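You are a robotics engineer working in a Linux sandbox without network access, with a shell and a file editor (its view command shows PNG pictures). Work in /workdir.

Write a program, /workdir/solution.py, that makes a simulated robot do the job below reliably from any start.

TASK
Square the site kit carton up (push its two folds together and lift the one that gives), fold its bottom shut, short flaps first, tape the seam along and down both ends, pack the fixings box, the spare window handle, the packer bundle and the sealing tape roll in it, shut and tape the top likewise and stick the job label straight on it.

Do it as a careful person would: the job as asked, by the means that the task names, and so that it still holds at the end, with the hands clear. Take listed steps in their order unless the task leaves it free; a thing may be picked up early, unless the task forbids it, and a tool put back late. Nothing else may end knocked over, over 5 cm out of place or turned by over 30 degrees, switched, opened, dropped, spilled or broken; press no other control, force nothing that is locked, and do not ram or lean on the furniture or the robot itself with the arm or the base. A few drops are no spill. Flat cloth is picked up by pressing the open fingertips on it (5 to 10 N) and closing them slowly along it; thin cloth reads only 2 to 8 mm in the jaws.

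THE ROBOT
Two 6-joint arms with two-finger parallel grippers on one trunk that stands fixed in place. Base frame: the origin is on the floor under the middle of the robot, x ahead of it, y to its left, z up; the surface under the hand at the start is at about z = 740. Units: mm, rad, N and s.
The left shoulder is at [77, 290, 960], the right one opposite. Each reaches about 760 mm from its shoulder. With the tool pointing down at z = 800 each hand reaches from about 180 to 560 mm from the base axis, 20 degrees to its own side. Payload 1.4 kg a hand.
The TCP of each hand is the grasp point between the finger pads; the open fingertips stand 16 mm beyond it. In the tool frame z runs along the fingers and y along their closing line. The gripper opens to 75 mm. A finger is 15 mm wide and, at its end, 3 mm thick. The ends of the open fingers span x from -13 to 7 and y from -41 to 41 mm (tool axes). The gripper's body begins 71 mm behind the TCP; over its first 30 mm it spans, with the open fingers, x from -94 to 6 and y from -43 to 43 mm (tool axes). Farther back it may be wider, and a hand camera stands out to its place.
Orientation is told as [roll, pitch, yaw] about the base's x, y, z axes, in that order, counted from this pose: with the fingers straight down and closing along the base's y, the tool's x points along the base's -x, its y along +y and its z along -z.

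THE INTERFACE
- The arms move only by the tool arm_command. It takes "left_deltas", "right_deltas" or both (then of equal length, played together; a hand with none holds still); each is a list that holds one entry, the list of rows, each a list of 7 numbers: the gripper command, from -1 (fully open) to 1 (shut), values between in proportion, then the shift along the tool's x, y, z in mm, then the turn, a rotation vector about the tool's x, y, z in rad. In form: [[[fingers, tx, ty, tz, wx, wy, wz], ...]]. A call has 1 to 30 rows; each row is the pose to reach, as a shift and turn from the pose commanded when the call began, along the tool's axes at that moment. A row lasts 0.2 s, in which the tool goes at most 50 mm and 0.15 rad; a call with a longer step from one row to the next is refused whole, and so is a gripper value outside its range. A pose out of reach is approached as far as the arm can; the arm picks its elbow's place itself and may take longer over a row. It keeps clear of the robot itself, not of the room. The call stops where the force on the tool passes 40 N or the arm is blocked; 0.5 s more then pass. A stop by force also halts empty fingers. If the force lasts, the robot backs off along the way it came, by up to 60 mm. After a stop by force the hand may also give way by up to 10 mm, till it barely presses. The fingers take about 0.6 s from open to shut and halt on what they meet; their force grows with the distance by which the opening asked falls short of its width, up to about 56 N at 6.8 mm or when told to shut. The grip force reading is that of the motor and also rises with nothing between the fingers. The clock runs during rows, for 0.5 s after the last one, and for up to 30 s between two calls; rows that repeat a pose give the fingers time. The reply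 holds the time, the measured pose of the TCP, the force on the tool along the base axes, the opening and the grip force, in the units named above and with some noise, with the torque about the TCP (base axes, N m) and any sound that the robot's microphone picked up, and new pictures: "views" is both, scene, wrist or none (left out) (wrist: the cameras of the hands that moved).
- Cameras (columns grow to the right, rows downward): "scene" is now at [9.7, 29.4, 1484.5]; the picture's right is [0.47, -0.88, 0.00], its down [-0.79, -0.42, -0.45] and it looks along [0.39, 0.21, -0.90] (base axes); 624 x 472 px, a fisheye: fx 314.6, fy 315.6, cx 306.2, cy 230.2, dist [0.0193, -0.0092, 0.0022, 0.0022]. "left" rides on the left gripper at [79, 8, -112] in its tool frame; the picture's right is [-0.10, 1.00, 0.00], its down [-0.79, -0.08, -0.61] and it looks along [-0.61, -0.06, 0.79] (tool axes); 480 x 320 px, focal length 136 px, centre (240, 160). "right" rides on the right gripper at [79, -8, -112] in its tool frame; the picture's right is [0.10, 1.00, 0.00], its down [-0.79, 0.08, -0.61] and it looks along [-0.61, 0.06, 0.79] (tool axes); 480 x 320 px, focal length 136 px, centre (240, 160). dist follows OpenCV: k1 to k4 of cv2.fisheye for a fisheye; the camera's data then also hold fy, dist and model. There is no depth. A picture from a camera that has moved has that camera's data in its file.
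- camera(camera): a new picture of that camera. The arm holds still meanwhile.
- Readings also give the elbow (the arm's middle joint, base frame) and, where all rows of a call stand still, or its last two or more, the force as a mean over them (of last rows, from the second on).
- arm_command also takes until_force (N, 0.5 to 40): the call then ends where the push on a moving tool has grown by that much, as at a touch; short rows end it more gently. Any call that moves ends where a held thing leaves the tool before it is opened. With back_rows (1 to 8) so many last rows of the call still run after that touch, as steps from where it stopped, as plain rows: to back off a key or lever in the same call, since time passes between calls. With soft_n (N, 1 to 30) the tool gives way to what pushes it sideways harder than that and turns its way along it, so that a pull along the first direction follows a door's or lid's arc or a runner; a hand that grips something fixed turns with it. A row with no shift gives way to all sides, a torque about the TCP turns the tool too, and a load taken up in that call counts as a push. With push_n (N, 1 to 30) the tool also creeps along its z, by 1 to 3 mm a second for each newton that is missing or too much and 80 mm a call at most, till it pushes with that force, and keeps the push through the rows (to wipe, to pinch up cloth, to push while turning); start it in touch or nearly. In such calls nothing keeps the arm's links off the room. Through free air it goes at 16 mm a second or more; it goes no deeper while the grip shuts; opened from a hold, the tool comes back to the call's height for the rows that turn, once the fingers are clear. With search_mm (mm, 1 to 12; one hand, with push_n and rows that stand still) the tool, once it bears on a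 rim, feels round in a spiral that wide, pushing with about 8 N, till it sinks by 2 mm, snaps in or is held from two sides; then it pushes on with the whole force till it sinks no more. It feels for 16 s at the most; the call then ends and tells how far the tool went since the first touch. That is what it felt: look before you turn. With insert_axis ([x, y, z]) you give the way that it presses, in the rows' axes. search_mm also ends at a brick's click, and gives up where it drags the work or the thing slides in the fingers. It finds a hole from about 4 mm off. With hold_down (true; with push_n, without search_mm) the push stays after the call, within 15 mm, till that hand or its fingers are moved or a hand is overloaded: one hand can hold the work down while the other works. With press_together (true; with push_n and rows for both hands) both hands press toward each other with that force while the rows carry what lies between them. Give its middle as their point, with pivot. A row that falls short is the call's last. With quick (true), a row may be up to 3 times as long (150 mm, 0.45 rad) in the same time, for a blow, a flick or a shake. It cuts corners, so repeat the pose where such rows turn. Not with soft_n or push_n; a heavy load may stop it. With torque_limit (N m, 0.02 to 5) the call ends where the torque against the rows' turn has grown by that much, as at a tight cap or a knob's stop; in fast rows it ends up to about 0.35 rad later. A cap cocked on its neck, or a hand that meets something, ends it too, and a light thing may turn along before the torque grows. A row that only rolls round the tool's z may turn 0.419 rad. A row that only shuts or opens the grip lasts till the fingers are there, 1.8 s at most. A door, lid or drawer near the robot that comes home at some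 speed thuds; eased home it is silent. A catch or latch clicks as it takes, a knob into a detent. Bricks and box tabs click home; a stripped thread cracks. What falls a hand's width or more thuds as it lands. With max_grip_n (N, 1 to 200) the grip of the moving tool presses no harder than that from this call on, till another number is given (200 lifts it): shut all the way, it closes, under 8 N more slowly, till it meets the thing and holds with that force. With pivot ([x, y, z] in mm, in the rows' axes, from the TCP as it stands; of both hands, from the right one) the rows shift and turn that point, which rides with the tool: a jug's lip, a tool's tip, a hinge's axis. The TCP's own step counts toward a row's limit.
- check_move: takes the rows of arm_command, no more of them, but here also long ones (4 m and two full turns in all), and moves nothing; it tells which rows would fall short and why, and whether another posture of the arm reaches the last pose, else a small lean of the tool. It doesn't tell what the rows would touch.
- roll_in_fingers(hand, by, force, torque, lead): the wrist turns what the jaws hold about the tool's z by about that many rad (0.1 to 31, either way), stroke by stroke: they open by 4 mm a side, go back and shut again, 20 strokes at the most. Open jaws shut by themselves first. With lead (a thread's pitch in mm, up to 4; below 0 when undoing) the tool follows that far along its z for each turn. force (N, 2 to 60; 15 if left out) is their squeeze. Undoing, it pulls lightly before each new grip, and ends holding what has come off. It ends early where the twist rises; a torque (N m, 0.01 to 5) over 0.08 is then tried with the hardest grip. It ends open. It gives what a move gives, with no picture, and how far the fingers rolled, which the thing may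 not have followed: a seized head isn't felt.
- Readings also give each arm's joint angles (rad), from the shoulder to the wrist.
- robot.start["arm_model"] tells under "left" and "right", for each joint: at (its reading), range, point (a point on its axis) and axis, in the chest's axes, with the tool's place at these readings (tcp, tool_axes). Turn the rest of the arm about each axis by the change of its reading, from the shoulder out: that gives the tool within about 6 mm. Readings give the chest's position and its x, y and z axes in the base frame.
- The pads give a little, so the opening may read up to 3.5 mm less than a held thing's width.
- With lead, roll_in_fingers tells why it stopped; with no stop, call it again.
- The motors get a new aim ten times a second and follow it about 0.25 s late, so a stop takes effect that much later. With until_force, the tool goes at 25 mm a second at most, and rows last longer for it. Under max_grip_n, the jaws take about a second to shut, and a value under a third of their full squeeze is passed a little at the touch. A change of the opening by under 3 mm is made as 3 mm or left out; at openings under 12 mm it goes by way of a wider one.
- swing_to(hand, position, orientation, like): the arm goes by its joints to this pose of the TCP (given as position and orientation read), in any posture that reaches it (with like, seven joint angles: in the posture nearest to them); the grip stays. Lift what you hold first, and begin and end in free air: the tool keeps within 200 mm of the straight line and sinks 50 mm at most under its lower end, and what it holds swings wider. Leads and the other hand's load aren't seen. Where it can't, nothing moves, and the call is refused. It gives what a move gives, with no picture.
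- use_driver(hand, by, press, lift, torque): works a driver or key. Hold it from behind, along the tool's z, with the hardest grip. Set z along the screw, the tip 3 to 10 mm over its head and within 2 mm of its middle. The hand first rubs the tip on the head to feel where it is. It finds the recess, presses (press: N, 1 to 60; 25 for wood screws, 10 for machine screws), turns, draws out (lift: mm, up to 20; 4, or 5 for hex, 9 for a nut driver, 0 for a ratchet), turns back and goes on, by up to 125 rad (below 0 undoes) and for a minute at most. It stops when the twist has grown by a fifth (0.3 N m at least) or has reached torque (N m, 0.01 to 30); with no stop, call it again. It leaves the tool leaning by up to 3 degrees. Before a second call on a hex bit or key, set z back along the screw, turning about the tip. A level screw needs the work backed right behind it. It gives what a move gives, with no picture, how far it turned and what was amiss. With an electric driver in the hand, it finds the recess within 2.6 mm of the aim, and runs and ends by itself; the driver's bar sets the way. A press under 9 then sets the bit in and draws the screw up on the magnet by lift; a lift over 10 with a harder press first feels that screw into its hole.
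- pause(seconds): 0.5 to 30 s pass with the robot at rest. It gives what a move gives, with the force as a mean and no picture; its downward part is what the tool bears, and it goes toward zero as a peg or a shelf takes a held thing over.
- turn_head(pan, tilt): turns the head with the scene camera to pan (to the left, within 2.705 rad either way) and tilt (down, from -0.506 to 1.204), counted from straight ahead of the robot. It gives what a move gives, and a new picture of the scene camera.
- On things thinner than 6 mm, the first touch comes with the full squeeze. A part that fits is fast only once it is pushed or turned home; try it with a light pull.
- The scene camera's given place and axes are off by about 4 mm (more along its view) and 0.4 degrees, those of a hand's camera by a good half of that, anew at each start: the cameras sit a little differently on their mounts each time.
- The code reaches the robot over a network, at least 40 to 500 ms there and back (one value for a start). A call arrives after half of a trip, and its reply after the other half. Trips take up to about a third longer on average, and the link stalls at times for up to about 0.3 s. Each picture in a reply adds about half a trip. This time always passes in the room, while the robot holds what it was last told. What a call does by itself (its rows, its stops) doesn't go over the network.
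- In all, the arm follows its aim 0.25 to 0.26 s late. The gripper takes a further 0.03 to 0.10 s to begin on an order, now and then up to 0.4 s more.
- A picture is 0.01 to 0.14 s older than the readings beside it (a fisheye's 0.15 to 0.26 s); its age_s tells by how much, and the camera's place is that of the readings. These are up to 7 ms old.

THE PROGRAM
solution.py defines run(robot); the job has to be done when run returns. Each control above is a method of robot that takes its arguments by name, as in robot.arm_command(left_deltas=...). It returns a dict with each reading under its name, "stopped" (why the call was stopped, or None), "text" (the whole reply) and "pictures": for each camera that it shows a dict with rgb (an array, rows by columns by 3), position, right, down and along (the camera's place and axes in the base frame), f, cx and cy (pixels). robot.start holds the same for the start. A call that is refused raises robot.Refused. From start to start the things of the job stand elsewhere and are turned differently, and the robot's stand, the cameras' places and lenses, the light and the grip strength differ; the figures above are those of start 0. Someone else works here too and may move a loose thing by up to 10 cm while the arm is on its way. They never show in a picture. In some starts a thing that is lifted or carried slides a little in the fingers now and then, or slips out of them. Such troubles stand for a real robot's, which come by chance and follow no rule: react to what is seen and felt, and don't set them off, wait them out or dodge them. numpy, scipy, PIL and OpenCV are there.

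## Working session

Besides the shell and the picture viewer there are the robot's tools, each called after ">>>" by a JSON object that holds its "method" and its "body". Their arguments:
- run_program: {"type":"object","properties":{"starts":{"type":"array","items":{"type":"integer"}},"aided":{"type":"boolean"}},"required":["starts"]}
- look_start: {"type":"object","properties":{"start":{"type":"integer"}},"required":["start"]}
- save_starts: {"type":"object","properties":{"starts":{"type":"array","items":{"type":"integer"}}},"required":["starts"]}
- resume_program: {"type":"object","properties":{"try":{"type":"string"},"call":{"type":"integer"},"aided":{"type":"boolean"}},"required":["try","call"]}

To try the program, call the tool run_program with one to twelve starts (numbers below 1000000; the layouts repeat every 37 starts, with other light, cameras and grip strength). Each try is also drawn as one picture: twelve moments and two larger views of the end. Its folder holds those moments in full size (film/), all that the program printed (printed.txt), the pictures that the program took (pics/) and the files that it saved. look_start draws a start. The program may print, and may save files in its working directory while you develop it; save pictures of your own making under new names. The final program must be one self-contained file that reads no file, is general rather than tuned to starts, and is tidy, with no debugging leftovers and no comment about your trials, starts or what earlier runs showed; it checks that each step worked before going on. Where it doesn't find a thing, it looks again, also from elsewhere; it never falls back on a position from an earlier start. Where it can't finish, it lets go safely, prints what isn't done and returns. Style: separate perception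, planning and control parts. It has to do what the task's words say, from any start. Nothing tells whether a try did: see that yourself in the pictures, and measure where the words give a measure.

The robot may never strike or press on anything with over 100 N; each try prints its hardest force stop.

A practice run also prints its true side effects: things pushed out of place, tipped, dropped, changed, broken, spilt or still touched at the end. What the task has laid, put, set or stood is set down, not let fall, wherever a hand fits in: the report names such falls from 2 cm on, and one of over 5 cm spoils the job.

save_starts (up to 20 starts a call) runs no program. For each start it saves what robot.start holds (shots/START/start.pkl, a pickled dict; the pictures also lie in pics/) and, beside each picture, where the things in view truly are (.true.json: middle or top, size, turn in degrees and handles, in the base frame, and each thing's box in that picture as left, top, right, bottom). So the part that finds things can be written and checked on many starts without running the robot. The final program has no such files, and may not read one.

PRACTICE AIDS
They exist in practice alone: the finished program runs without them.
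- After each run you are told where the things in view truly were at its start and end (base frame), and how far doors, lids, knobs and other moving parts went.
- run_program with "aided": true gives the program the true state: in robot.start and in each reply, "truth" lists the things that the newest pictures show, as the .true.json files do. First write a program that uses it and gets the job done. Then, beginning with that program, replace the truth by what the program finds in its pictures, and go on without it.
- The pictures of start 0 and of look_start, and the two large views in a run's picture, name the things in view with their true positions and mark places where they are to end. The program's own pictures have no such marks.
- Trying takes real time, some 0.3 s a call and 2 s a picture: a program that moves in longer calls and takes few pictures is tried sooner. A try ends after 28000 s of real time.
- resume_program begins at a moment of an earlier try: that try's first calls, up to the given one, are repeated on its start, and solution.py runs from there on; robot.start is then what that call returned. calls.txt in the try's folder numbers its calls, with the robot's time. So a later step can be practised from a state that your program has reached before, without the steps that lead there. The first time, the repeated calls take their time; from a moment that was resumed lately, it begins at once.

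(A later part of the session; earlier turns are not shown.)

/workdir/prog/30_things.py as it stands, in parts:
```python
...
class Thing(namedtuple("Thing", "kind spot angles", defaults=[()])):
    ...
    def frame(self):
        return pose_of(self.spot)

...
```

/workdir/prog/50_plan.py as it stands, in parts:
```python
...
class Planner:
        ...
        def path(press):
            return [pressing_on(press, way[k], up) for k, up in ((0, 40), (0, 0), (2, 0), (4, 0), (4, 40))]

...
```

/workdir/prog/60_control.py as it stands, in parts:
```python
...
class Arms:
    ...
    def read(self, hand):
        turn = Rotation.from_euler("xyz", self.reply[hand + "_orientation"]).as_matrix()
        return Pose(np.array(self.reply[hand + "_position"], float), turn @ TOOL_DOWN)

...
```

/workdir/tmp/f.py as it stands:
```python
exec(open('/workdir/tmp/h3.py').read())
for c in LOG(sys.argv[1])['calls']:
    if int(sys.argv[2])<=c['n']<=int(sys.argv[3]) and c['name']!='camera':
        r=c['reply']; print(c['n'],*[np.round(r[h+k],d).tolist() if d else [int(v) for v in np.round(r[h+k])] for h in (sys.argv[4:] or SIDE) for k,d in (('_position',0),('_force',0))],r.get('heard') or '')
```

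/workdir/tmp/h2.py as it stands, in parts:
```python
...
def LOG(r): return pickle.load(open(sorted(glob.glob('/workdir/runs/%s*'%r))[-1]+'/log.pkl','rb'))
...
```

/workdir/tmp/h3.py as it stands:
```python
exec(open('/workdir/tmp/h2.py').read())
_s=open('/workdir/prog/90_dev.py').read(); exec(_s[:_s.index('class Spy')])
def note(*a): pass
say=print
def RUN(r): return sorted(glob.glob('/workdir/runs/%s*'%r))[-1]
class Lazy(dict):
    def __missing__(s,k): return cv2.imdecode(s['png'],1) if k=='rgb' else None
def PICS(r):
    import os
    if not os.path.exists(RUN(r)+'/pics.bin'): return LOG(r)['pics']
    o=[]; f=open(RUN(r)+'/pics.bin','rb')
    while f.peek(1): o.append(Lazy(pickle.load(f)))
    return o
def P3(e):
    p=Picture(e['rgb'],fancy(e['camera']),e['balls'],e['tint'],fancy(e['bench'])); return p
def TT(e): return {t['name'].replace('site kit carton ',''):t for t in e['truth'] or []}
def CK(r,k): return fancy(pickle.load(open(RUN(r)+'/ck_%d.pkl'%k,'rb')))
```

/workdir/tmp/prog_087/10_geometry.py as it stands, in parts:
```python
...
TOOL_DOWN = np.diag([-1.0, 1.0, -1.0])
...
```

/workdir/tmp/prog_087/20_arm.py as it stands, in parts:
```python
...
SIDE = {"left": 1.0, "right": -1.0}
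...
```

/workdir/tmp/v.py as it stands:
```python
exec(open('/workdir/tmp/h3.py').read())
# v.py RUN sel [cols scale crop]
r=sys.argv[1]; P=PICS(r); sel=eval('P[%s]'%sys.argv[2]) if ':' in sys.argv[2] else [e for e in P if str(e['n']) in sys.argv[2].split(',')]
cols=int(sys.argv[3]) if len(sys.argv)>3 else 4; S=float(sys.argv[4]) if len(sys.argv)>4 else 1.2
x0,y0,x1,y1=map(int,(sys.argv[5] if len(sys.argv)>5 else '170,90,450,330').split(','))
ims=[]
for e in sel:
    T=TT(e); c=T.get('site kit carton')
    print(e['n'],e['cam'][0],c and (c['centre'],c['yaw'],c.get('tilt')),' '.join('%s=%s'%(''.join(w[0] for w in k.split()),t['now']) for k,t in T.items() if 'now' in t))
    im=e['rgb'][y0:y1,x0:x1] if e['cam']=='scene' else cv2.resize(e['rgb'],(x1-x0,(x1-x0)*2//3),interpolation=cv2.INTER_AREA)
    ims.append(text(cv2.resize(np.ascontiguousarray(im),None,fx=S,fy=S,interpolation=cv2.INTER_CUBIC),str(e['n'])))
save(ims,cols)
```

View /workdir/tmp/m.png

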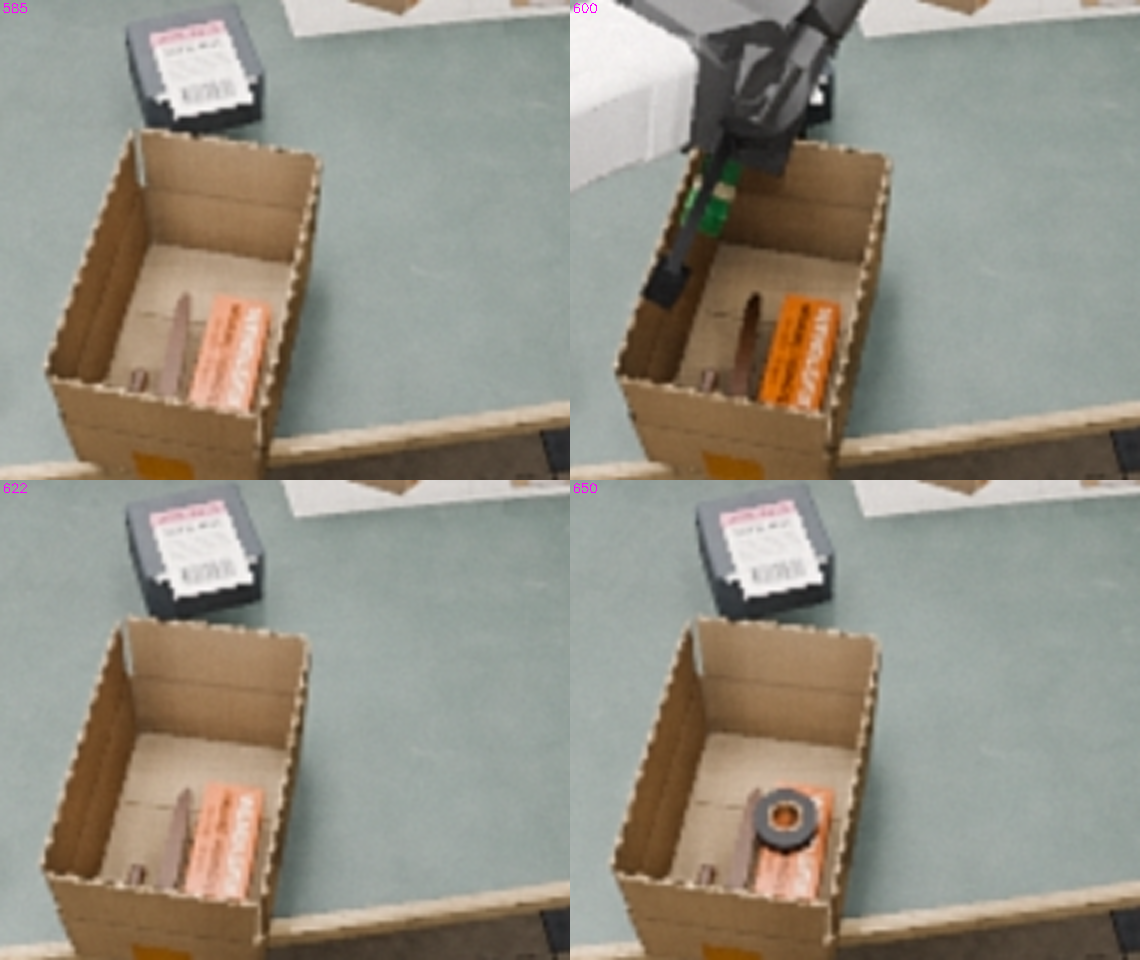

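```bash
cd /workdir && cat > tmp/rel.py <<'E'
exec(open('/workdir/tmp/h3.py').read())
import os
for d in sorted(glob.glob('/workdir/runs/08[3-9]_*')+glob.glob('/workdir/runs/09*')):
    r=os.path.basename(d)
    try: C=LOG(r)['calls']
    except Exception as e: continue
    out=[]
    prev=None
    for c in C:
        if c['name']=='camera': continue
        st=c['stack']
        if 'set_down' in st and 'fingers' in st and 'pack' in st and prev:
            x=c['reply']; p=prev['reply']
            for h in SIDE:
                if abs(x[h+'_opening']-p[h+'_opening'])>3:
                    out.append('%s%.0f>%.1f F%.1f dz%.0f fz%.0f'%(h[0],p[h+'_opening'],x[h+'_opening']-p[h+'_opening'],x[h+'_gripper_force'],x[h+'_position'][2]-p[h+'_position'][2],p[h+'_force'][2]))
        prev=c
    print(r[4:],' | '.join(out))
E
python3 tmp/rel.py; grep -h "caught" runs/08[3-9]*/notes.txt | head -30; grep -c caught runs/08[3-9]*/notes.txt | grep -v ":0"
```

```text
start378 
start382 
start385 
start395 
start397 
start398 
start400 
start401 
start402 
start403 
start405 
start406 
start411 
start412 
start415 
start419 
start426 
start428 
start431 
start435 
start436 
start438 
start439 
start442 
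start445 
start449 
start452 
start453 
start456 
start458 
start463 
start464 
start470 
start471 
start473 
start480 
start445 
start452 
start481 
start483 
start484 
start487 
start488 
start490 
start491 
start492 
start494 
start503 
#567 caught [ 4.7 -3.7 15.3]
#99 caught [ 4.3  0.2 14.4]
#621 caught [ 16.3 -10.5  25.9]
#608 caught [ 4.3 -3.8 15.8]
runs/088_start452/notes.txt:1
runs/088_start491/notes.txt:1
runs/088_start492/notes.txt:1
runs/088_start503/notes.txt:1
```

```bash
cd /workdir && cat prog/90_dev.py | sed -n 1,64p; python3 - <<'E'
exec(open('/workdir/tmp/h3.py').read())
C=LOG('088_start503')['calls']
for c in C:
    if c['n'] in (617,618,619): print(c['n'],c['stack'])
E
grep -h " set " runs/08[78]*/notes.txt | awk '{print $3,$4,$5,$6,$7}' | sort -n | awk '{printf "%s; ", $0} END {print ""}' | cut -c1-6000
```

```text
import pickle, traceback, time
np.set_printoptions(precision=1, suppress=True, linewidth=170)
ALLKINDS={k:v for k,v in list(globals().items()) if isinstance(v,Kind)}
def plain(x):
    if isinstance(x,Kind): return ('#kind',[k for k,v in ALLKINDS.items() if v is x][0])
    if isinstance(x,tuple) and hasattr(x,'_fields'): return ('#nt',type(x).__name__,[plain(v) for v in x])
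    if isinstance(x,Camera): return ('#cam',plain(x.pose),x.focal,x.centre,x.distortion)
    if isinstance(x,dict): return {k:plain(v) for k,v in x.items() if k not in ('pictures','robot','arms','eyes','skills','arm_model','text')}
    if isinstance(x,(list,tuple)): return type(x)(plain(v) for v in x)
    return x
def fancy(x):
    if isinstance(x,tuple) and len(x) and isinstance(x[0],str) and x[0][:1]=='#':
        if x[0]=='#kind': return ALLKINDS[x[1]]
        if x[0]=='#cam': return Camera(fancy(x[1]),*x[2:])
        return globals()[x[1]](*[fancy(v) for v in x[2]])
    if isinstance(x,dict): return {k:fancy(v) for k,v in x.items()}
    if isinstance(x,(list,tuple)): return type(x)(fancy(v) for v in x)
    return x
class Spy:
    def __init__(s,robot): s.r=robot; s.start=robot.start; s.Refused=robot.Refused; s.n=0; s.T={}; s.calls=[]; s.pics=[]; s.notes=[]; s.job=None; s.raw=None
    def __getattr__(s,name):
        def call(**k):
            r=getattr(s.r,name)(**k); s.n+=1; s.raw=r
            for t in r.get('truth') or []: s.T[t['name'].replace('site kit carton ','')]=t
            if 'left_position' in r:
                import sys; f=sys._getframe(1); st=[]
                while f: st.append('%s:%d'%(f.f_code.co_name,f.f_lineno)); f=f.f_back
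                s.calls.append(dict(told=s.job and plain(dict(s.job.arms.told)),n=s.n,name=name,stack=st[:8],reply=plain({a:b for a,b in r.items() if a!='truth'})))
            return r
        return call
SPY=None
def note(*a):
    SPY.notes.append('#%d '%SPY.n+' '.join('%.2f'%x if isinstance(x,float) else str(x) for x in a))
def say(*a): note(*a); print(SPY.notes[-1])
_take=Eyes.take
def take(self,name):
    p,g=_take(self,name); j=SPY.job
    flush()
    SPY.pics.append(dict(n=SPY.n,cam=name,png=cv2.imencode('.png',np.asarray(SPY.raw['pictures'][name]['rgb'],np.uint8),[cv2.IMWRITE_PNG_COMPRESSION,1])[1],picture=p,given=plain(g),things=plain(j.things),bench=plain(j.bench),truth=SPY.raw.get('truth'),step=SPY.step,q={h:self.arms.joints(h) for h in SIDE},read=plain({h:self.arms.read(h) for h in SIDE}),cal=plain(self.arms.calibration)))
    return p,g
Eyes.take=take
def state(job): return plain(dict(job=vars(job),A=vars(job.arms),E=vars(job.eyes),n=SPY.n,T=SPY.T))
def flush():
    while SPY.pics:
        e=SPY.pics.pop()
        with open('pics.bin','ab') as f: pickle.dump(dict(e,picture=None,camera=plain(e['picture'].camera),balls=e['picture'].arms,tint=e['picture'].tint),f)
def dump():
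    flush(); pickle.dump(dict(calls=SPY.calls,notes=SPY.notes),open('log.pkl','wb')); open('notes.txt','w').write('\n'.join(SPY.notes)+'\n')
def run(robot):
    global SPY
    SPY=Spy(robot); job=SPY.job=Job(SPY); at=None; SPY.step=''
    if RESUME:
        d=fancy(pickle.loads(RESUME)); vars(job).update(d['job']); vars(job.arms).update(d['A']); vars(job.eyes).update(d['E']); SPY.n=d['n']; SPY.T=d['T']; at=d['at']; job.eyes.bench=job.bench
    try:
        for k,(name,step) in enumerate(dev_steps(job)):
            if at is not None and k<=at: continue
            SPY.step=name; t0=time.process_time(); job.attempt(step,TRIES); note('== %d %s'%(k,name),'cpu',time.process_time()-t0,'clock',job.arms.reply['clock'])
            try: pickle.dump(dict(state(job),at=k),open('ck_%d.pkl'%k,'wb'))
            except Exception as e: say('no checkpoint',repr(e))
            if STOP is not None and k>=STOP: break
        say('ended after',k,name)
    except Exception as e:
        say('FAILED in',k,name,repr(e)); note(traceback.format_exc()); print(traceback.format_exc().splitlines()[-3])
    finally: dump()
617 ['play:2063', 'move:2088', 'settle:2098', 'lower:2282', 'set_down:2293', 'pack:2973', 'attempt:3063', 'run:3146']
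618 ['play:2063', 'fingers:2137', 'set_down:2300', 'pack:2973', 'attempt:3063', 'run:3146', '<module>:74', '_run_code:88']
619 ['play:2063', 'move:2088', 'set_down:2302', 'pack:2973', 'attempt:3063', 'run:3146', '<module>:74', '_run_code:88']
15.10 [-1.7 -0.4 7.2] ; 15.10 [-1.8 1.7 1.5] ; 15.10 [-2.3 0.7 1.8] ; 15.20 [ 3.7 -0.4 1.8]; 15.20 [-2.7 3.9 -0.2] ; 15.20 [-3.1 1.4 0.3] ; 15.20 [3.5 0. 2.2] ; 15.40 [ 2.8 -1.7 2.5]; 15.40 [-0. -0.5 2.1] ; 15.40 [-0.5 1.5 1.7] ; 15.40 [-1. 1.4 -1.8] ; 15.40 [-1. 2.3 2.8] ; 15.40 [-1.1 0.4 5. ]; 15.40 [-1.6 1.3 0.5] ; 15.40 [-1.9 2.7 0.4] ; 15.40 [-2.4 1.8 1.7] ; 15.40 [-2.4 2.4 2.3] ; 15.40 [-2.7 1.8 2.9] ; 15.40 [-2.7 2.2 2.3] ; 15.40 [-3. 1.3 2.2] ; 15.40 [-4.2 0.6 2.3] ; 15.40 [-4.3 2.4 0.9] ; 15.40 [-4.9 1.4 2.2] ; 15.40 [-8.3 0.3 0.9] ; 15.40 [1.9 0.1 1.8] ; 15.50 [-0.2 0.3 2.2] ; 15.50 [-0.6 2.1 2.4] ; 15.50 [-1.7 -0.2 -0.1] ; 15.50 [-1.9 3. 1. ]; 15.50 [-2.4 0.8 -2.5] ; 15.50 [-2.5 1.5 1. ]; 15.50 [-2.6 2.7 1.7] ; 15.50 [-2.7 -1.9 2.9] ; 15.50 [-3.1 3.9 -0.9] ; 15.50 [-3.3 1.8 1.3] ; 15.50 [-3.9 -0.2 -0.1] ; 15.50 [-4.5 11. 3.4] ; 15.50 [-4.6 -1.5 2.7] ; 15.50 [-6.2 -2.1 0.9] ; 15.50 [-9.7 -1.7 -1.7] ; 15.50 [0.2 0.1 2.6] ; 15.60 [-1.2 3.9 1.9] ; 15.60 [-5.6 1.5 -0.3] ; 15.60 [0.9 0.1 2.5] ; 15.70 [ 3.4 -1.3 2.9]; 21.60 [-2.6 2. 0.2] ; 21.60 [-4.6 2.7 1. ]; 21.60 [-4.7 -1.3 2.3] ; 21.60 [-4.9 1.1 1. ]; 21.60 [-5. -1.7 0.5] ; 21.60 [-6.1 1.1 1.1] ; 21.60 [-6.4 1.9 -0.2] ; 21.60 [-8. -1.4 1.6] ; 21.70 [-1.1 0.8 1.8] ; 21.70 [-3.5 1.3 2. ]; 21.70 [-3.8 1. -0.1] ; 21.70 [-4.2 1.5 -0.1] ; 21.70 [-5.7 2.7 2.2] ; 21.70 [-7.7 -1.2 1.6] ; 21.70 [-9.4 -1.1 -0.8] ; 21.80 [-0.3 1. 1.2] ; 21.80 [-1.2 2.4 0.3] ; 21.80 [-1.3 0.1 1.4] ; 21.80 [-1.8 1.4 2.8] ; 21.80 [-1.9 2.1 1.5] ; 21.80 [-11. -0.7 -8. ]; 21.80 [-2.5 1.5 -0.2] ; 21.80 [-2.5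 3.5 1.2] ; 21.80 [-2.7 2. 2.8] ; 21.80 [-3.4 0.5 2.6] ; 21.80 [-3.5 -0.2 0.8] ; 21.80 [-3.5 3.2 -0. ]; 21.80 [-3.8 1.3 0.5] ; 21.80 [-3.8 2.2 0.7] ; 21.80 [-3.9 1.9 0.1] ; 21.80 [-4. 1.1 1.5] ; 21.80 [-4.1 2.3 1.7] ; 21.80 [-4.2 1.7 -0.6] ; 21.80 [-4.2 1.8 0.8] ; 21.80 [-4.5 2.5 0.2] ; 21.80 [-4.6 2.2 -0.5] ; 21.80 [-4.7 1.4 1.3] ; 21.80 [-4.8 -1.3 1.3] ; 21.80 [-4.8 0.6 0.8] ; 21.80 [-4.8 1.9 1.9] ; 21.80 [-4.9 -0.2 -0.1] ; 21.80 [-4.9 -0.5 2.2] ; 21.80 [-5. -1.5 0.8] ; 21.80 [-5. 1.9 0.5] ; 21.80 [-5.1 1. -0.1] ; 21.80 [-5.1 1.1 0.4] ; 21.80 [-5.1 1.6 -0.3] ; 21.80 [-5.1 2.4 0.6] ; 21.80 [-5.2 2.6 1.4] ; 21.80 [-5.3 0.3 0. ]; 21.80 [-5.3 0.8 0.1] ; 21.80 [-5.4 2.7 -0.2] ; 21.80 [-5.6 -0.7 2.7] ; 21.80 [-5.6 2.4 0.8] ; 21.80 [-5.6 3.8 1. ]; 21.80 [-5.8 -1.5 -0.1] ; 21.80 [-6. 0.1 2.1] ; 21.80 [-6.4 5. 1. ]; 21.80 [-6.5 0.3 1.8] ; 21.80 [-6.5 2.3 0.3] ; 21.80 [-6.7 2.5 0.5] ; 21.80 [-6.8 4.2 2.4] ; 21.80 [-7.1 -0.7 0.8] ; 21.80 [-7.1 -0.7 2.5] ; 21.80 [-7.2 1.3 1.5] ; 21.80 [-7.4 3.2 0.8] ; 21.80 [-7.5 -1. 0.9] ; 21.80 [-7.9 -1.8 1.2] ; 21.80 [-7.9 1. 1.6] ; 21.80 [-8. 1. 1.4] ; 21.80 [-8.1 -1.8 0.8] ; 21.80 [-8.3 -0.3 1.3] ; 21.80 [-8.5 -1.6 0.2] ; 21.80 [-9.5 -0. -0.1] ; 22.00 [-1. 2.4 0.8] ; 22.00 [-4.4 0.9 1.8] ; 22.00 [-5.5 2.8 0.5] ; 22.00 [-6.4 1.9 1.5] ; 28.00 [-0.1 0.4 2.8] ; 28.00 [-0.5 0.1 2.1] ; 28.00 [-2.4 -0.6 -1.7] ; 28.10 [ 1.3 -1.7 12.6]; 28.10 [-1.6 -0.5 2. ]; 28.10 [-2.2 -2.8 12.1] ; 28.10 [-2.4 -0.5 1.5] ; 28.10 [-2.9 1. -2.4] ; 28.10 [-3. 2.6 1.3] ; 28.10 [-3.1 -4.2 13.6] ; 28.10 [-3.9 2.6 2.9] ; 28.10 [-4.5 3.6 1.3] ; 28.10 [-4.7 3.4 0.2] ; 28.10 [-4.8 4.2 0.1] ; 28.10 [-5.1 2.2 -0.2] ; 28.10 [0.3 0.4 2.9] ; 28.10 [3. 1.6 7.1] ; 28.20 [ 0.4 -0.1 2.6]; 28.20 [ 1.6 -0.1 1.5]; 28.20 [-0.7 0.8 2.6] ; 28.20 [-1.1 0. 2.4] ; 28.20 [-1.7 -0. 1.7] ; 28.20 [-2.2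 1.1 0.6] ; 28.20 [-2.6 -0.1 -3.6] ; 28.20 [-3. 1.9 2.3] ; 28.20 [-3.3 2.3 1.4] ; 28.20 [-3.4 3.3 1.4] ; 28.20 [-3.5 3.4 2.5] ; 28.20 [-3.6 3.7 1.9] ; 28.20 [-3.7 3.6 0.6] ; 28.20 [-3.8 1. 0. ]; 28.20 [-4. 3. 0.8] ; 28.20 [-4.5 2.5 0.5] ; 28.20 [-5. 2.7 1.6] ; 28.20 [-7.5 5.8 1.4] ; 28.20 [0.8 0.2 1.9] ; 28.20 [2.7 0.1 2.9] ; 28.30 [ 0.3 -0.5 2.7]; 28.30 [-3.4 0.6 1.3] ; 28.40 [-2.7 1.7 2.4] ; 28.40 [-2.8 2. 1.7] ; 30.40 [-1.4 0.6 1.4] ; 30.40 [-2.2 -2.9 1.9] ; 30.70 [-1.3 -0.2 -0.5] ; 49.10 [-0.5 0.5 0.8] ; 49.10 [-4.2 4.3 -0.5] ; 49.20 [ 0. -0.1 -0.3]; 49.20 [-0.6 -0.9 0.5] ; 49.20 [-0.8 -0.1 1. ]; 49.20 [-3.1 2.1 0.6] ; 49.20 [-4.2 3.5 -1.5] ; 49.20 [-4.5 2.4 -1.8] ; 49.20 [0.8 0.3 0.4] ; 49.30 [-0. 0.3 1.1] ; 49.30 [-0.4 -0. 0.1] ; 49.30 [-0.6 -0.5 1.2] ; 49.30 [-0.6 0.8 0.2] ; 49.30 [-10.2 1.9 -6. ]; 49.30 [-2.1 -0.5 1. ]; 49.30 [-2.4 0.4 2.2] ; 49.30 [-3. 1.7 -0.6] ; 49.30 [-3.1 1.4 3. ]; 49.30 [-3.5 3.3 -1.3] ; 49.30 [-3.6 -0. 0.3] ; 49.30 [-3.7 1.5 0.4] ; 49.30 [-3.8 1.2 -0.9] ; 49.30 [-3.8 1.8 1.1] ; 49.30 [-3.8 2.4 2. ]; 49.30 [-4. 0.4 -0.9] ; 49.30 [-4.4 2.3 0.3] ; 49.30 [-4.6 3.4 -4.6] ; 49.30 [-4.6 4. -0.5] ; 49.30 [-4.7 3.2 1.2] ; 49.30 [-5.4 -1. -1.3] ; 49.30 [1.8 0.2 0.4] ; 49.40 [ 0.1 -0.4 -0.2]; 49.40 [ 0.2 0.3 -0.6]; 49.40 [-0.6 -0.4 13.2] ; 49.40 [-1. -0.3 -0.3] ; 49.40 [-2.7 3.6 0.2] ; 49.40 [-4.2 3.1 -3. ]; 49.40 [-4.3 3.3 -1.9] ; 49.40 [-4.6 2.5 0.6] ; 49.40 [0.2 0.4 0.8] ; 49.50 [-3.3 2.4 1.3] ; 49.50 [-5.2 2.3 0.7] ; 50.20 [-0. 0.3 1. ]; 51.70 [-0.4 0.5 -1.1] ; 51.80 [-0.1 1.1 -0.9] ; 51.90 [ 0.6 1.1 -0.5]; 51.90 [-0.8 1. -1. ]; 51.90 [-1.4 2.5 -3.3] ; 51.90 [0.4 0.4 0.9] ; 52.10 [-1.2 1.3 0.9] ; 52.20 [-0.9 1.2 0.6] ; 52.20 [-1.1 0.7 2.1] ; 52.20 [-1.9 -0.1 -1. ]; 52.20 [-2. 0.5 -0.9] ; 52.30 [-0.3 1.2 -0.3] ; 52.30 [-1. 0.4 0.8] ; 52.50 [ 2.4 -1.1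 -0.2]; 52.50 [-0.5 1.1 2.6] ; 52.50 [-1.5 0.2 -0.3] ; 52.60 [-1.5 2.6 -1.8] ; 52.70 [-1. 0.2 -3.1] ; 52.70 [-2.7 0.2 -0.6] ; 52.80 [ 1.2 -0.6 1.8]; 52.80 [-1.4 1.1 0.6] ; 52.90 [-0.1 0.9 2.8] ; 52.90 [-0.5 0.9 -2.1] ; 52.90 [-1.3 1.1 -3.2] ; 52.90 [-1.6 1.2 2. ]; 52.90 [0.8 1. 0.1] ; 52.90 [3.3 0.4 2.5] ; 53.00 [ 1.1 -0.4 -1.; 53.00 [ 1.1 -0.7 2.9]; 53.00 [-0.4 0.6 -0.4] ; 53.00 [-0.7 0.3 -0.5] ; 53.20 [-1.6 1.2 -2.4] ; 53.20 [-2. -0.7 0.5] ; 53.20 [-2.2 0.3 -2.2] ; 53.30 [-1.6 0.5 -1.5] ; 53.30 [-2.3 0.2 -1.9] ; 53.30 [-4.8 4.1 -1.4] ; 
```

```bash
cd /workdir && sed -i "s/st=c\['stack'\]/st=' '.join(c['stack'])/; s/'pack' in st/'pack:' in st/" tmp/rel.py && python3 tmp/rel.py | cut -c1-200; grep -H " set " runs/08[3-9]*/notes.txt | tr -d '[]' | awk '$6>6 {print}' 
```

```text
start378 
start382 l49>8.1 F0.0 dz0 fz0 | l15>8.1 F0.0 dz-0 fz0 | l28>7.8 F0.0 dz0 fz0 | l53>7.9 F0.1 dz-0 fz2
start385 l50>7.9 F0.3 dz0 fz-1 | l15>7.9 F0.1 dz-1 fz2 | l28>8.0 F0.0 dz-1 fz3 | l53>7.9 F0.0 dz-0 fz0
start395 l49>8.4 F0.1 dz1 fz-0 | l16>8.0 F0.1 dz-0 fz-0 | l28>8.0 F0.0 dz-0 fz2 | l52>8.0 F0.1 dz-2 fz0
start397 l49>7.9 F0.1 dz-0 fz3 | l16>8.1 F0.1 dz-0 fz-2 | l28>7.9 F0.0 dz-1 fz1 | l52>7.9 F0.0 dz-1 fz1
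start398 
start400 l49>8.0 F0.0 dz-0 fz1 | l16>8.0 F0.1 dz-0 fz-0 | l28>8.0 F0.0 dz0 fz-0 | l53>8.0 F0.1 dz-2 fz-0
start401 
start402 l49>8.1 F0.1 dz-0 fz3 | l16>18.0 F0.0 dz-0 fz0 | l15>8.0 F0.2 dz-1 fz2 | l28>8.0 F0.1 dz0 fz2 | l52>8.0 F0.1 dz-1 fz0
start403 l49>8.0 F0.1 dz-0 fz2 | l15>8.2 F0.0 dz-7 fz5 | l28>7.8 F0.1 dz-2 fz5 | l52>7.9 F0.0 dz-3 fz1
start405 l49>8.1 F0.0 dz-0 fz1 | l15>8.1 F0.0 dz-0 fz0 | l28>18.0 F0.0 dz-1 fz1 | l28>8.1 F0.1 dz0 fz1 | l52>8.1 F0.0 dz-0 fz1
start406 l49>8.1 F0.1 dz-2 fz2 | l16>8.1 F0.0 dz-0 fz-1 | l28>8.1 F0.0 dz1 fz1 | l53>8.1 F0.1 dz-2 fz2
start411 l49>8.2 F0.1 dz-0 fz1 | l15>8.2 F0.3 dz-0 fz1 | l28>8.2 F0.2 dz-3 fz7 | l53>8.2 F0.0 dz-2 fz5
start412 l49>8.1 F0.1 dz-0 fz0 | l15>8.0 F0.0 dz0 fz-0 | l28>17.9 F0.0 dz-0 fz-0 | l28>8.0 F0.1 dz-0 fz1 | l54>7.7 F0.1 dz0 fz0
start415 l49>8.1 F0.0 dz-0 fz2 | l15>8.1 F0.1 dz-0 fz0 | l28>8.0 F0.1 dz-0 fz2 | l53>8.0 F0.0 dz-2 fz1
start419 l50>8.0 F0.0 dz-0 fz1 | l16>8.0 F0.0 dz-0 fz-0 | l28>7.9 F0.0 dz0 fz1 | l53>8.0 F0.1 dz-0 fz-0
start426 l49>8.1 F0.0 dz0 fz1 | l16>8.0 F0.1 dz0 fz-0 | l28>7.9 F0.1 dz-0 fz2 | l53>7.9 F0.1 dz-1 fz0
start428 l49>8.0 F0.1 dz0 fz0 | l16>8.0 F0.0 dz-3 fz3 | l28>18.0 F0.0 dz0 fz-0 | l28>8.0 F0.1 dz-0 fz-0 | l53>7.9 F0.1 dz-0 fz0
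start431 l49>7.7 F0.1 dz0 fz1 | l15>8.0 F0.1 dz0 fz-0 | l28>7.7 F0.0 dz0 fz2 | l53>8.1 F0.1 dz-4 fz1
start435 l49>7.9 F0.1 dz-1 fz2 | l16>8.1 F0.0 dz-0 fz2 | l28>7.9 F0.1 dz-1 fz-1 | l53>8.1 F0.1 dz-0 fz1
start436 l49>8.0 F0.1 dz0 fz2 | l16>8.1 F0.2 dz-3 fz3 | l28>8.0 F0.1 dz-0 fz2 | l53>8.0 F0.0 dz-1 fz1
start438 l49>8.0 F0.1 dz0 fz1 | l16>17.9 F0.1 dz-1 fz0 | l15>8.0 F0.2 dz0 fz-0 | l28>8.0 F0.1 dz-0 fz1 | l53>8.0 F0.2 dz0 fz0
start439 l49>8.1 F0.1 dz-0 fz1 | l16>7.9 F0.1 dz-0 fz-0 | l28>8.1 F0.1 dz-0 fz2 | l52>8.1 F0.0 dz-1 fz2
start442 l49>8.1 F0.0 dz0 fz2 | l15>8.1 F0.1 dz-0 fz0 | l28>18.1 F0.0 dz-0 fz0 | l28>8.1 F0.1 dz-0 fz2 | l52>7.9 F0.1 dz-0 fz-0
start445 
start449 l49>8.0 F0.9 dz-2 fz2 | l15>8.0 F0.1 dz0 fz-1 | l28>17.9 F0.1 dz-0 fz-0 | l28>8.0 F0.1 dz-1 fz2 | l52>8.0 F0.0 dz-0 fz1
start452 l49>8.1 F0.1 dz0 fz2 | l15>8.1 F0.1 dz-0 fz-0 | l28>7.8 F0.2 dz-0 fz2 | l52>7.8 F0.0 dz-1 fz0
start453 l49>8.2 F0.1 dz1 fz0
start456 l49>7.9 F0.1 dz0 fz-0 | l15>8.0 F0.1 dz-0 fz1 | l28>8.0 F0.0 dz1 fz1 | l53>8.0 F0.0 dz-2 fz1
start458 l49>8.0 F0.0 dz-0 fz0 | l16>8.0 F0.1 dz-0 fz0 | l28>7.8 F0.1 dz-15 fz8 | l53>8.0 F0.2 dz-0 fz1
start463 l49>7.8 F0.0 dz-0 fz1 | l16>7.8 F0.1 dz-0 fz-1 | l28>8.0 F0.1 dz-0 fz2 | l52>8.0 F0.0 dz-2 fz3
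start464 l49>8.0 F0.0 dz0 fz-0 | l15>8.0 F0.1 dz-0 fz1 | l28>8.0 F0.1 dz-0 fz0 | l53>8.0 F0.1 dz-0 fz1
start470 l49>7.9 F0.0 dz-0 fz1 | l16>7.9 F0.0 dz-0 fz-0 | l28>7.9 F0.0 dz-0 fz1 | l53>7.9 F0.1 dz-2 fz0
start471 l50>7.9 F0.0 dz0 fz2 | l15>8.0 F0.0 dz-0 fz0 | l28>8.0 F0.0 dz0 fz1 | l52>8.0 F0.1 dz-0 fz-0
start473 l49>8.1 F0.0 dz-0 fz2 | l16>7.7 F0.1 dz-0 fz-0 | l28>7.8 F0.1 dz-0 fz1 | l53>8.1 F0.0 dz-1 fz1
start480 l49>8.1 F0.0 dz0 fz-0 | l16>8.1 F0.0 dz0 fz-1 | l28>8.1 F0.0 dz-1 fz1 | l53>7.8 F0.0 dz-0 fz0
start445 l49>8.0 F0.0 dz0 fz2 | l15>8.0 F0.1 dz-1 fz2 | l28>8.0 F0.0 dz0 fz1 | l53>8.0 F0.0 dz-2 fz0
start452 l49>8.1 F0.0 dz-0 fz2 | l15>8.1 F0.3 dz-1 fz2 | l28>8.1 F0.4 dz-12 fz12 | l52>8.1 F0.1 dz-2 fz0
start481 l50>7.8 F0.1 dz-0 fz3 | l15>8.2 F0.0 dz1 fz2 | l28>8.2 F0.0 dz-1 fz-0 | l52>7.8 F0.0 dz-2 fz-0
start483 l49>8.0 F0.0 dz0 fz3 | l15>8.0 F0.1 dz-0 fz0 | l28>8.0 F0.0 dz0 fz2 | l52>8.0 F0.1 dz-0 fz0
start484 l49>7.9 F0.0 dz0 fz0 | l15>8.1 F0.1 dz-0 fz2 | l28>8.1 F0.0 dz-0 fz1 | l52>8.1 F0.1 dz-0 fz0
start487 l49>8.0 F0.0 dz-0 fz1 | l16>8.0 F0.0 dz-1 fz1 | l28>8.0 F0.1 dz-0 fz1 | l52>8.0 F0.1 dz-0 fz0
start488 
start490 l49>8.0 F0.0 dz-0 fz1 | l15>8.0 F0.0 dz-0 fz1 | l28>8.0 F0.0 dz-0 fz0 | l52>8.0 F0.0 dz-0 fz1
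start491 l49>8.0 F0.1 dz-0 fz-1 | l15>8.0 F0.0 dz-0 fz0 | l28>8.2 F0.1 dz-0 fz-0 | l53>8.0 F0.1 dz0 fz0
start492 l49>8.1 F0.1 dz0 fz1 | l16>7.7 F0.0 dz-8 fz7 | l28>7.8 F0.0 dz-0 fz-0
start494 l49>8.0 F0.0 dz0 fz-2 | l15>8.0 F0.1 dz-0 fz0 | l28>8.0 F0.0 dz0 fz1 | l52>8.0 F0.1 dz0 fz1
start503 l49>8.0 F0.0 dz1 fz3 | l16>8.0 F0.2 dz-1 fz0 | l28>9.3 F6.7 dz-12 fz12 | l53>8.0 F0.0 dz-1 fz3
runs/083_start382/notes.txt:#1103 set 21.80 1.2 0.1 8.4
runs/084_start428/notes.txt:#95 set 15.40 1.9 0.3 7.8
runs/084_start428/notes.txt:#453 set 21.80 -1.9  0.5 12.5
runs/084_start428/notes.txt:#1007 set 21.80 -0.7 -0.4 10.7
runs/087_start458/notes.txt:#556 set 28.10  1.3 -1.7 12.6
runs/087_start463/notes.txt:#68 set 49.40 -0.6 -0.4 13.2
runs/087_start470/notes.txt:#76 set 15.10 -1.7 -0.4  7.2
runs/088_start452/notes.txt:#575 set 28.10 -2.2 -2.8 12.1
runs/088_start491/notes.txt:#107 set 28.10 3.  1.6 7.1
runs/088_start503/notes.txt:#617 set 28.10 -3.1 -4.2 13.6
```

```bash
cd /workdir && for r in 087_start458 088_start452 088_start503 088_start491; do echo $r; grep -v find runs/$r/notes.txt | grep -B4 -A1 -E "(set 28.10.*(12\.6|12\.1|13\.6|7\.1)|caught)" | grep -v look | cut -c1-150; done; python3 - <<'E'
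exec(open('/workdir/tmp/h3.py').read())
import os
for d in sorted(glob.glob('/workdir/runs/08[78]_*')):
    r=os.path.basename(d)
    C=LOG(r)['calls']; prev=None
    for c in C:
        if c['name']=='camera': continue
        st=' '.join(c['stack'])
        if 'set_down' in st and 'fingers' in st and 'pack:' in st and abs(prev['reply']['left_opening']-28)<1:
            x=prev['reply']; R=Rotation.from_euler('xyz',x['left_orientation']).as_matrix()@TOOL_DOWN
            try: car=CK(r,9)['job']['things']['carton']
            except: continue
            print(r, np.round(car.frame.R.T@R[:,2],2), np.round(car.frame.R.T@(np.array(x['left_position'])-car.frame.p)), 'dz',round(c['reply']['left_position'][2]-x['left_position'][2]))
        prev=c
E
```

```text
087_start458
#536 confirm packer bundle left [-3.3 -0.9 -0.2] 0.90 77
#543 grip packer bundle 28.10 [-0.7  0.7 -1.3]
#548 confirm carton [ 0.1 -0.  -0.2] [ 0.6 -2.3  3.3  1.4] 0.97 124
#556 set 28.10 [ 1.3 -1.7 12.6]
#558 == 10 pack the packer bundle cpu 1.06 clock 1284.60
088_start452
#547 confirm packer bundle left [-3.6 -2.4 -0.4] 0.92 60
#554 grip packer bundle 28.10 [ 0.7 -0.3 -0.1]
#559 confirm carton [ 0.2 -0.  -0.1] [ 1.1 -0.5  2.2 -0.5] 0.98 82
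#567 caught [ 4.7 -3.7 15.3]
#575 set 28.10 [-2.2 -2.8 12.1]
#577 == 10 pack the packer bundle cpu 1.18 clock 1448.50
088_start503
#589 confirm packer bundle left [-5.1 -2.1 -0.1] 0.88 57
#596 grip packer bundle 28.10 [-0.1 -0.5 -0.8]
#600 confirm carton [ 0.   0.  -0.1] [-0.  -1.9  3.1  1.5] 1.00 89
#608 caught [ 4.3 -3.8 15.8]
#617 set 28.10 [-3.1 -4.2 13.6]
#619 == 10 pack the packer bundle cpu 0.91 clock 1467.60
088_start491
#73 set 15.50 [-0.2  0.3  2.2]
#80 confirm packer bundle left [ 3.2 -4.1  0. ] 0.83 66
#88 grip packer bundle 28.10 [-0.4 -0.1 -4.1]
#99 caught [ 4.3  0.2 14.4]
#107 set 28.10 [3.  1.6 7.1]
087_start449 [-0. -0. -1.] [-171.  339.   29.] dz 0
087_start449 [ 0.6  0.2 -0.8] [54. 40. 37.] dz -1
087_start452 [ 0.6  0.2 -0.8] [61. 34. 33.] dz 0
087_start456 [ 0.7  0.2 -0.7] [56. 24. 48.] dz 1
087_start458 [ 0.7  0.2 -0.7] [63. 20. 51.] dz -15
087_start463 [ 0.6  0.2 -0.7] [69. 32. 42.] dz 0
087_start464 [ 0.7  0.1 -0.7] [56. 19. 42.] dz 0
087_start470 [ 0.7  0.2 -0.7] [57. 19. 40.] dz 0
087_start471 [ 0.6  0.2 -0.7] [54. 30. 38.] dz 0
087_start473 [ 0.6  0.2 -0.8] [61. 43. 35.] dz 0
087_start480 [ 0.6  0.2 -0.8] [54. 37. 38.] dz -1
088_start445 [ 0.7  0.2 -0.7] [63. 25. 51.] dz 0
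088_start452 [ 0.6  0.2 -0.8] [63. 29. 44.] dz -12
088_start481 [ 0.7  0.2 -0.7] [69. 32. 41.] dz -1
088_start483 [ 0.7  0.2 -0.7] [55. 31. 42.] dz 0
088_start484 [ 0.7  0.1 -0.7] [55. 22. 41.] dz 0
088_start487 [ 0.7  0.2 -0.7] [60. 29. 38.] dz 0
088_start490 [ 0.7  0.2 -0.7] [61. 28. 40.] dz 0
088_start491 [ 0.6  0.2 -0.8] [50. 42. 32.] dz 0
088_start492 [ 0.6  0.2 -0.7] [64. 41. 35.] dz 0
088_start494 [ 0.6  0.2 -0.8] [58. 42. 32.] dz 0
088_start503 [ 0.7  0.2 -0.7] [67. 23. 51.] dz -12
```

```bash
cd /workdir && grep -v find runs/088_start492/notes.txt | awk -F'[# ]' '$2>=560' | cut -c1-190 | head -50; python3 tmp/f.py 088_start492 605 690 left | cut -c1-100 | awk 'NR%1==0' | head -80
```

```text
#560 confirm carton [ 0.3  0.1 -0.1] [ 0.5 -0.1  1.8  0.5] 0.98 149
#561 follow {'left': [-2.0, -2.0, 6.0], 'right': [-3.0, 0.0, 1.0]}
#561 spread -2.28
#562 follow {'left': [5.0, -4.0, 6.0], 'right': [7.0, -2.0, 2.0]}
#562 spread -2.60
#563 follow {'left': [8.0, -4.0, 5.0], 'right': [8.0, -2.0, 2.0]}
#563 spread -1.49
#564 follow {'left': [7.0, -4.0, 4.0], 'right': [7.0, -3.0, 1.0]}
#565 follow {'left': [-0.0, -2.0, 2.0], 'right': [1.0, 2.0, -1.0]}
#568 look [('leaf', [927.0, -273.0, 6.0]), ('cart', [422.0, -4.0, -19.0]), ('labe', [724.0, 21.0, 29.0]), ('seal', [411.0, 122.0, -0.0]), ('fixi', [507.0, 340.0, 3.0]), ('wind', [444.0, 268.
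#569 look [('leaf', [927.0, -273.0, 6.0]), ('cart', [422.0, -4.0, -20.0]), ('labe', [724.0, 21.0, 29.0]), ('seal', [411.0, 122.0, -0.0]), ('fixi', [507.0, 340.0, 3.0]), ('wind', [444.0, 268.
#572 confirm fixings box left [ 0.5 -6.  -0.3] 0.81 86
#580 grip fixings box 49.30 [-0.2  0.1 -2.3]
#585 confirm carton [-0.3  0.1 -0. ] [-1.1 -0.4  2.4  0.4] 0.91 92
#591 set 49.30 [-3.7  1.5  0.4]
#593 == 8 pack the fixings box cpu 13.49 clock 1508.70
#596 look [('leaf', [927.0, -273.0, 6.0]), ('cart', [421.0, -4.0, -19.0]), ('labe', [724.0, 21.0, 29.0]), ('seal', [411.0, 122.0, -0.0]), ('wind', [444.0, 268.0, -3.0]), ('pack', [549.0, 207
#597 look [('leaf', [927.0, -273.0, 6.0]), ('cart', [421.0, -4.0, -19.0]), ('labe', [724.0, 21.0, 29.0]), ('seal', [411.0, 122.0, -0.0]), ('wind', [444.0, 268.0, -3.0]), ('pack', [549.0, 207
#600 confirm window handle left [-1.  -3.1  0.2] 0.83 88
#608 grip window handle 15.50 [ 0.1  0.5 -0.8]
#613 confirm carton [-0.6  0.1  0.1] [-1.5 -0.7  2.2  0.3] 0.93 81
#621 caught [ 16.3 -10.5  25.9]
#630 set 15.50 [-4.5 11.   3.4]
#632 == 9 pack the window handle cpu 1.19 clock 1590.40
#635 look [('leaf', [927.0, -273.0, 6.0]), ('cart', [422.0, 6.0, -20.0]), ('labe', [724.0, 21.0, 28.0]), ('seal', [411.0, 122.0, -0.0]), ('pack', [549.0, 207.0, -3.0]), ('tape', [423.0, -619
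#636 look [('leaf', [927.0, -273.0, 6.0]), ('cart', [422.0, 6.0, -20.0]), ('labe', [725.0, 21.0, 28.0]), ('seal', [411.0, 122.0, -0.0]), ('pack', [549.0, 207.0, -3.0]), ('tape', [424.0, -619
#639 confirm packer bundle left [-0.5 -2.1 -0.3] 0.79 61
#646 grip packer bundle 28.20 [ 0.9  0.9 -0.3]
#651 confirm carton [-0.5  0.1  0. ] [-2.3 -1.3  2.5  0.4] 0.99 93
#657 set 28.20 [-3.4  3.3  1.4]
#659 == 10 pack the packer bundle cpu 1.19 clock 1648.20
#662 look [('leaf', [927.0, -273.0, 6.0]), ('cart', [421.0, 6.0, -20.0]), ('labe', [724.0, 21.0, 29.0]), ('seal', [411.0, 122.0, -0.0]), ('tape', [423.0, -620.0, 32.0])]
#667 TROUBLE the sealing tape roll is not seen
#670 look [('leaf', [927.0, -273.0, 6.0]), ('cart', [421.0, 6.0, -20.0]), ('labe', [725.0, 21.0, 29.0]), ('seal', [411.0, 122.0, -0.0]), ('tape', [424.0, -619.0, 32.0])]
#675 TROUBLE the sealing tape roll is not seen
#678 look [('leaf', [927.0, -273.0, 6.0]), ('cart', [422.0, 6.0, -20.0]), ('labe', [724.0, 21.0, 29.0]), ('seal', [411.0, 122.0, -0.0]), ('tape', [424.0, -619.0, 32.0])]
#683 TROUBLE the sealing tape roll is not seen
#686 look [('leaf', [927.0, -273.0, 6.0]), ('cart', [422.0, 6.0, -20.0]), ('labe', [724.0, 21.0, 29.0]), ('seal', [411.0, 122.0, -0.0]), ('tape', [424.0, -620.0, 32.0])]
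#691 TROUBLE the sealing tape roll is not seen
#691 FAILED in 11 pack the sealing tape roll Trouble('the sealing tape roll is not seen')
#691 Traceback (most recent call last):
<run_path>.Trouble: the sealing tape roll is not seen
605 [498, 246, 771] [-1, 1, 1] 
606 [500, 246, 761] [0, 0, 0] 
607 [499, 247, 760] [0, 0, 1] 
608 [499, 247, 760] [1, 0, 3] 
609 [499, 248, 761] [3, 0, -3] 
610 [493, 248, 803] [0, 0, -2] 
611 [447, -2, 957] [3, -2, 1] 
612 [450, -4, 948] [2, -2, 1] 
614 [451, -4, 948] [0, 0, 0] 
615 [435, 8, 907] [-2, 2, 0] 
616 [435, 8, 907] [4, -3, 4] 
617 [481, -26, 796] [-3, 3, 3] 
618 [481, -25, 797] [0, -1, 5] 
619 [480, -24, 795] [1, -1, 10] 
620 [480, -23, 795] [2, -2, 10] 
621 [479, -22, 794] [2, -1, 12] 
622 [449, 7, 911] [-1, 1, -2] 
623 [450, 7, 958] [-2, 0, -2] 
624 [456, 2, 963] [-7, 4, -4] 
625 [461, -2, 959] [1, -2, 1] 
626 [488, -17, 822] [-2, 1, 7] 
627 [469, -4, 796] [-2, 1, 0] 
628 [458, 0, 773] [0, 0, 1] 
629 [458, 0, 771] [-2, 3, 3] 
630 [458, -1, 771] [-3, 2, 7] 
631 [457, 2, 764] [0, 2, 3] 
632 [435, 14, 901] [-4, 5, -1] 
633 [144, 568, 1012] [1, 3, 2] 
634 [131, 566, 1011] [1, 4, 2] 
637 [131, 565, 1011] [1, 1, 1] 
638 [574, 196, 832] [0, 0, 1] 
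640 [574, 195, 822] [1, 1, 0] 
641 [571, 195, 810] [0, 0, 2] 
642 [573, 195, 801] [1, 0, 1] 
643 [571, 195, 786] [0, 0, 1] 
644 [570, 194, 773] [0, 0, 1] 
645 [571, 195, 764] [0, 0, 1] 
646 [572, 196, 763] [-2, 0, 2] 
647 [572, 195, 764] [2, 0, -2] 
648 [565, 197, 802] [0, 0, -2] 
649 [491, 8, 981] [1, 0, -1] 
650 [497, 10, 952] [0, -2, 0] 
652 [497, 10, 952] [1, -2, -1] 
653 [497, 10, 952] [2, 0, -2] 
654 [497, 10, 955] [-1, -1, -2] 
655 [502, 10, 794] [0, -1, 0] 
656 [500, 11, 793] [1, 0, 0] 
657 [495, 14, 775] [-1, 0, 0] 
658 [496, 14, 775] [-1, 1, 0] 
659 [499, 13, 947] [-2, 2, -2] 
660 [143, 570, 1010] [2, 1, 1] 
661 [133, 569, 1010] [1, 2, 1] 
664 [133, 569, 1010] [1, 3, 1] 
666 [132, 569, 1010] [0, 2, 1] 
668 [133, 569, 1010] [0, -1, -2] 
669 [133, 569, 1010] [-1, 0, 0] 
672 [133, 569, 1010] [0, 0, 0] 
674 [133, 569, 1010] [0, 0, 0] 
676 [133, 570, 1010] [-1, 0, 0] 
677 [133, 570, 1010] [0, 0, 0] 
680 [133, 570, 1010] [0, 0, 0] 
682 [133, 570, 1010] [0, 0, 0] 
684 [132, 570, 1010] [1, 0, 0] 
685 [133, 570, 1010] [0, 0, 0] 
688 [133, 570, 1010] [0, 0, 0] 
690 [133, 570, 1010] [0, -1, 0] 
```

```bash
cd /workdir && python3 tmp/v.py 088_start492 597,613,635,662 2 2.4 180,110,420,290
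```

```text
597 s None 
613 s None 
635 s None 
662 s None 
```

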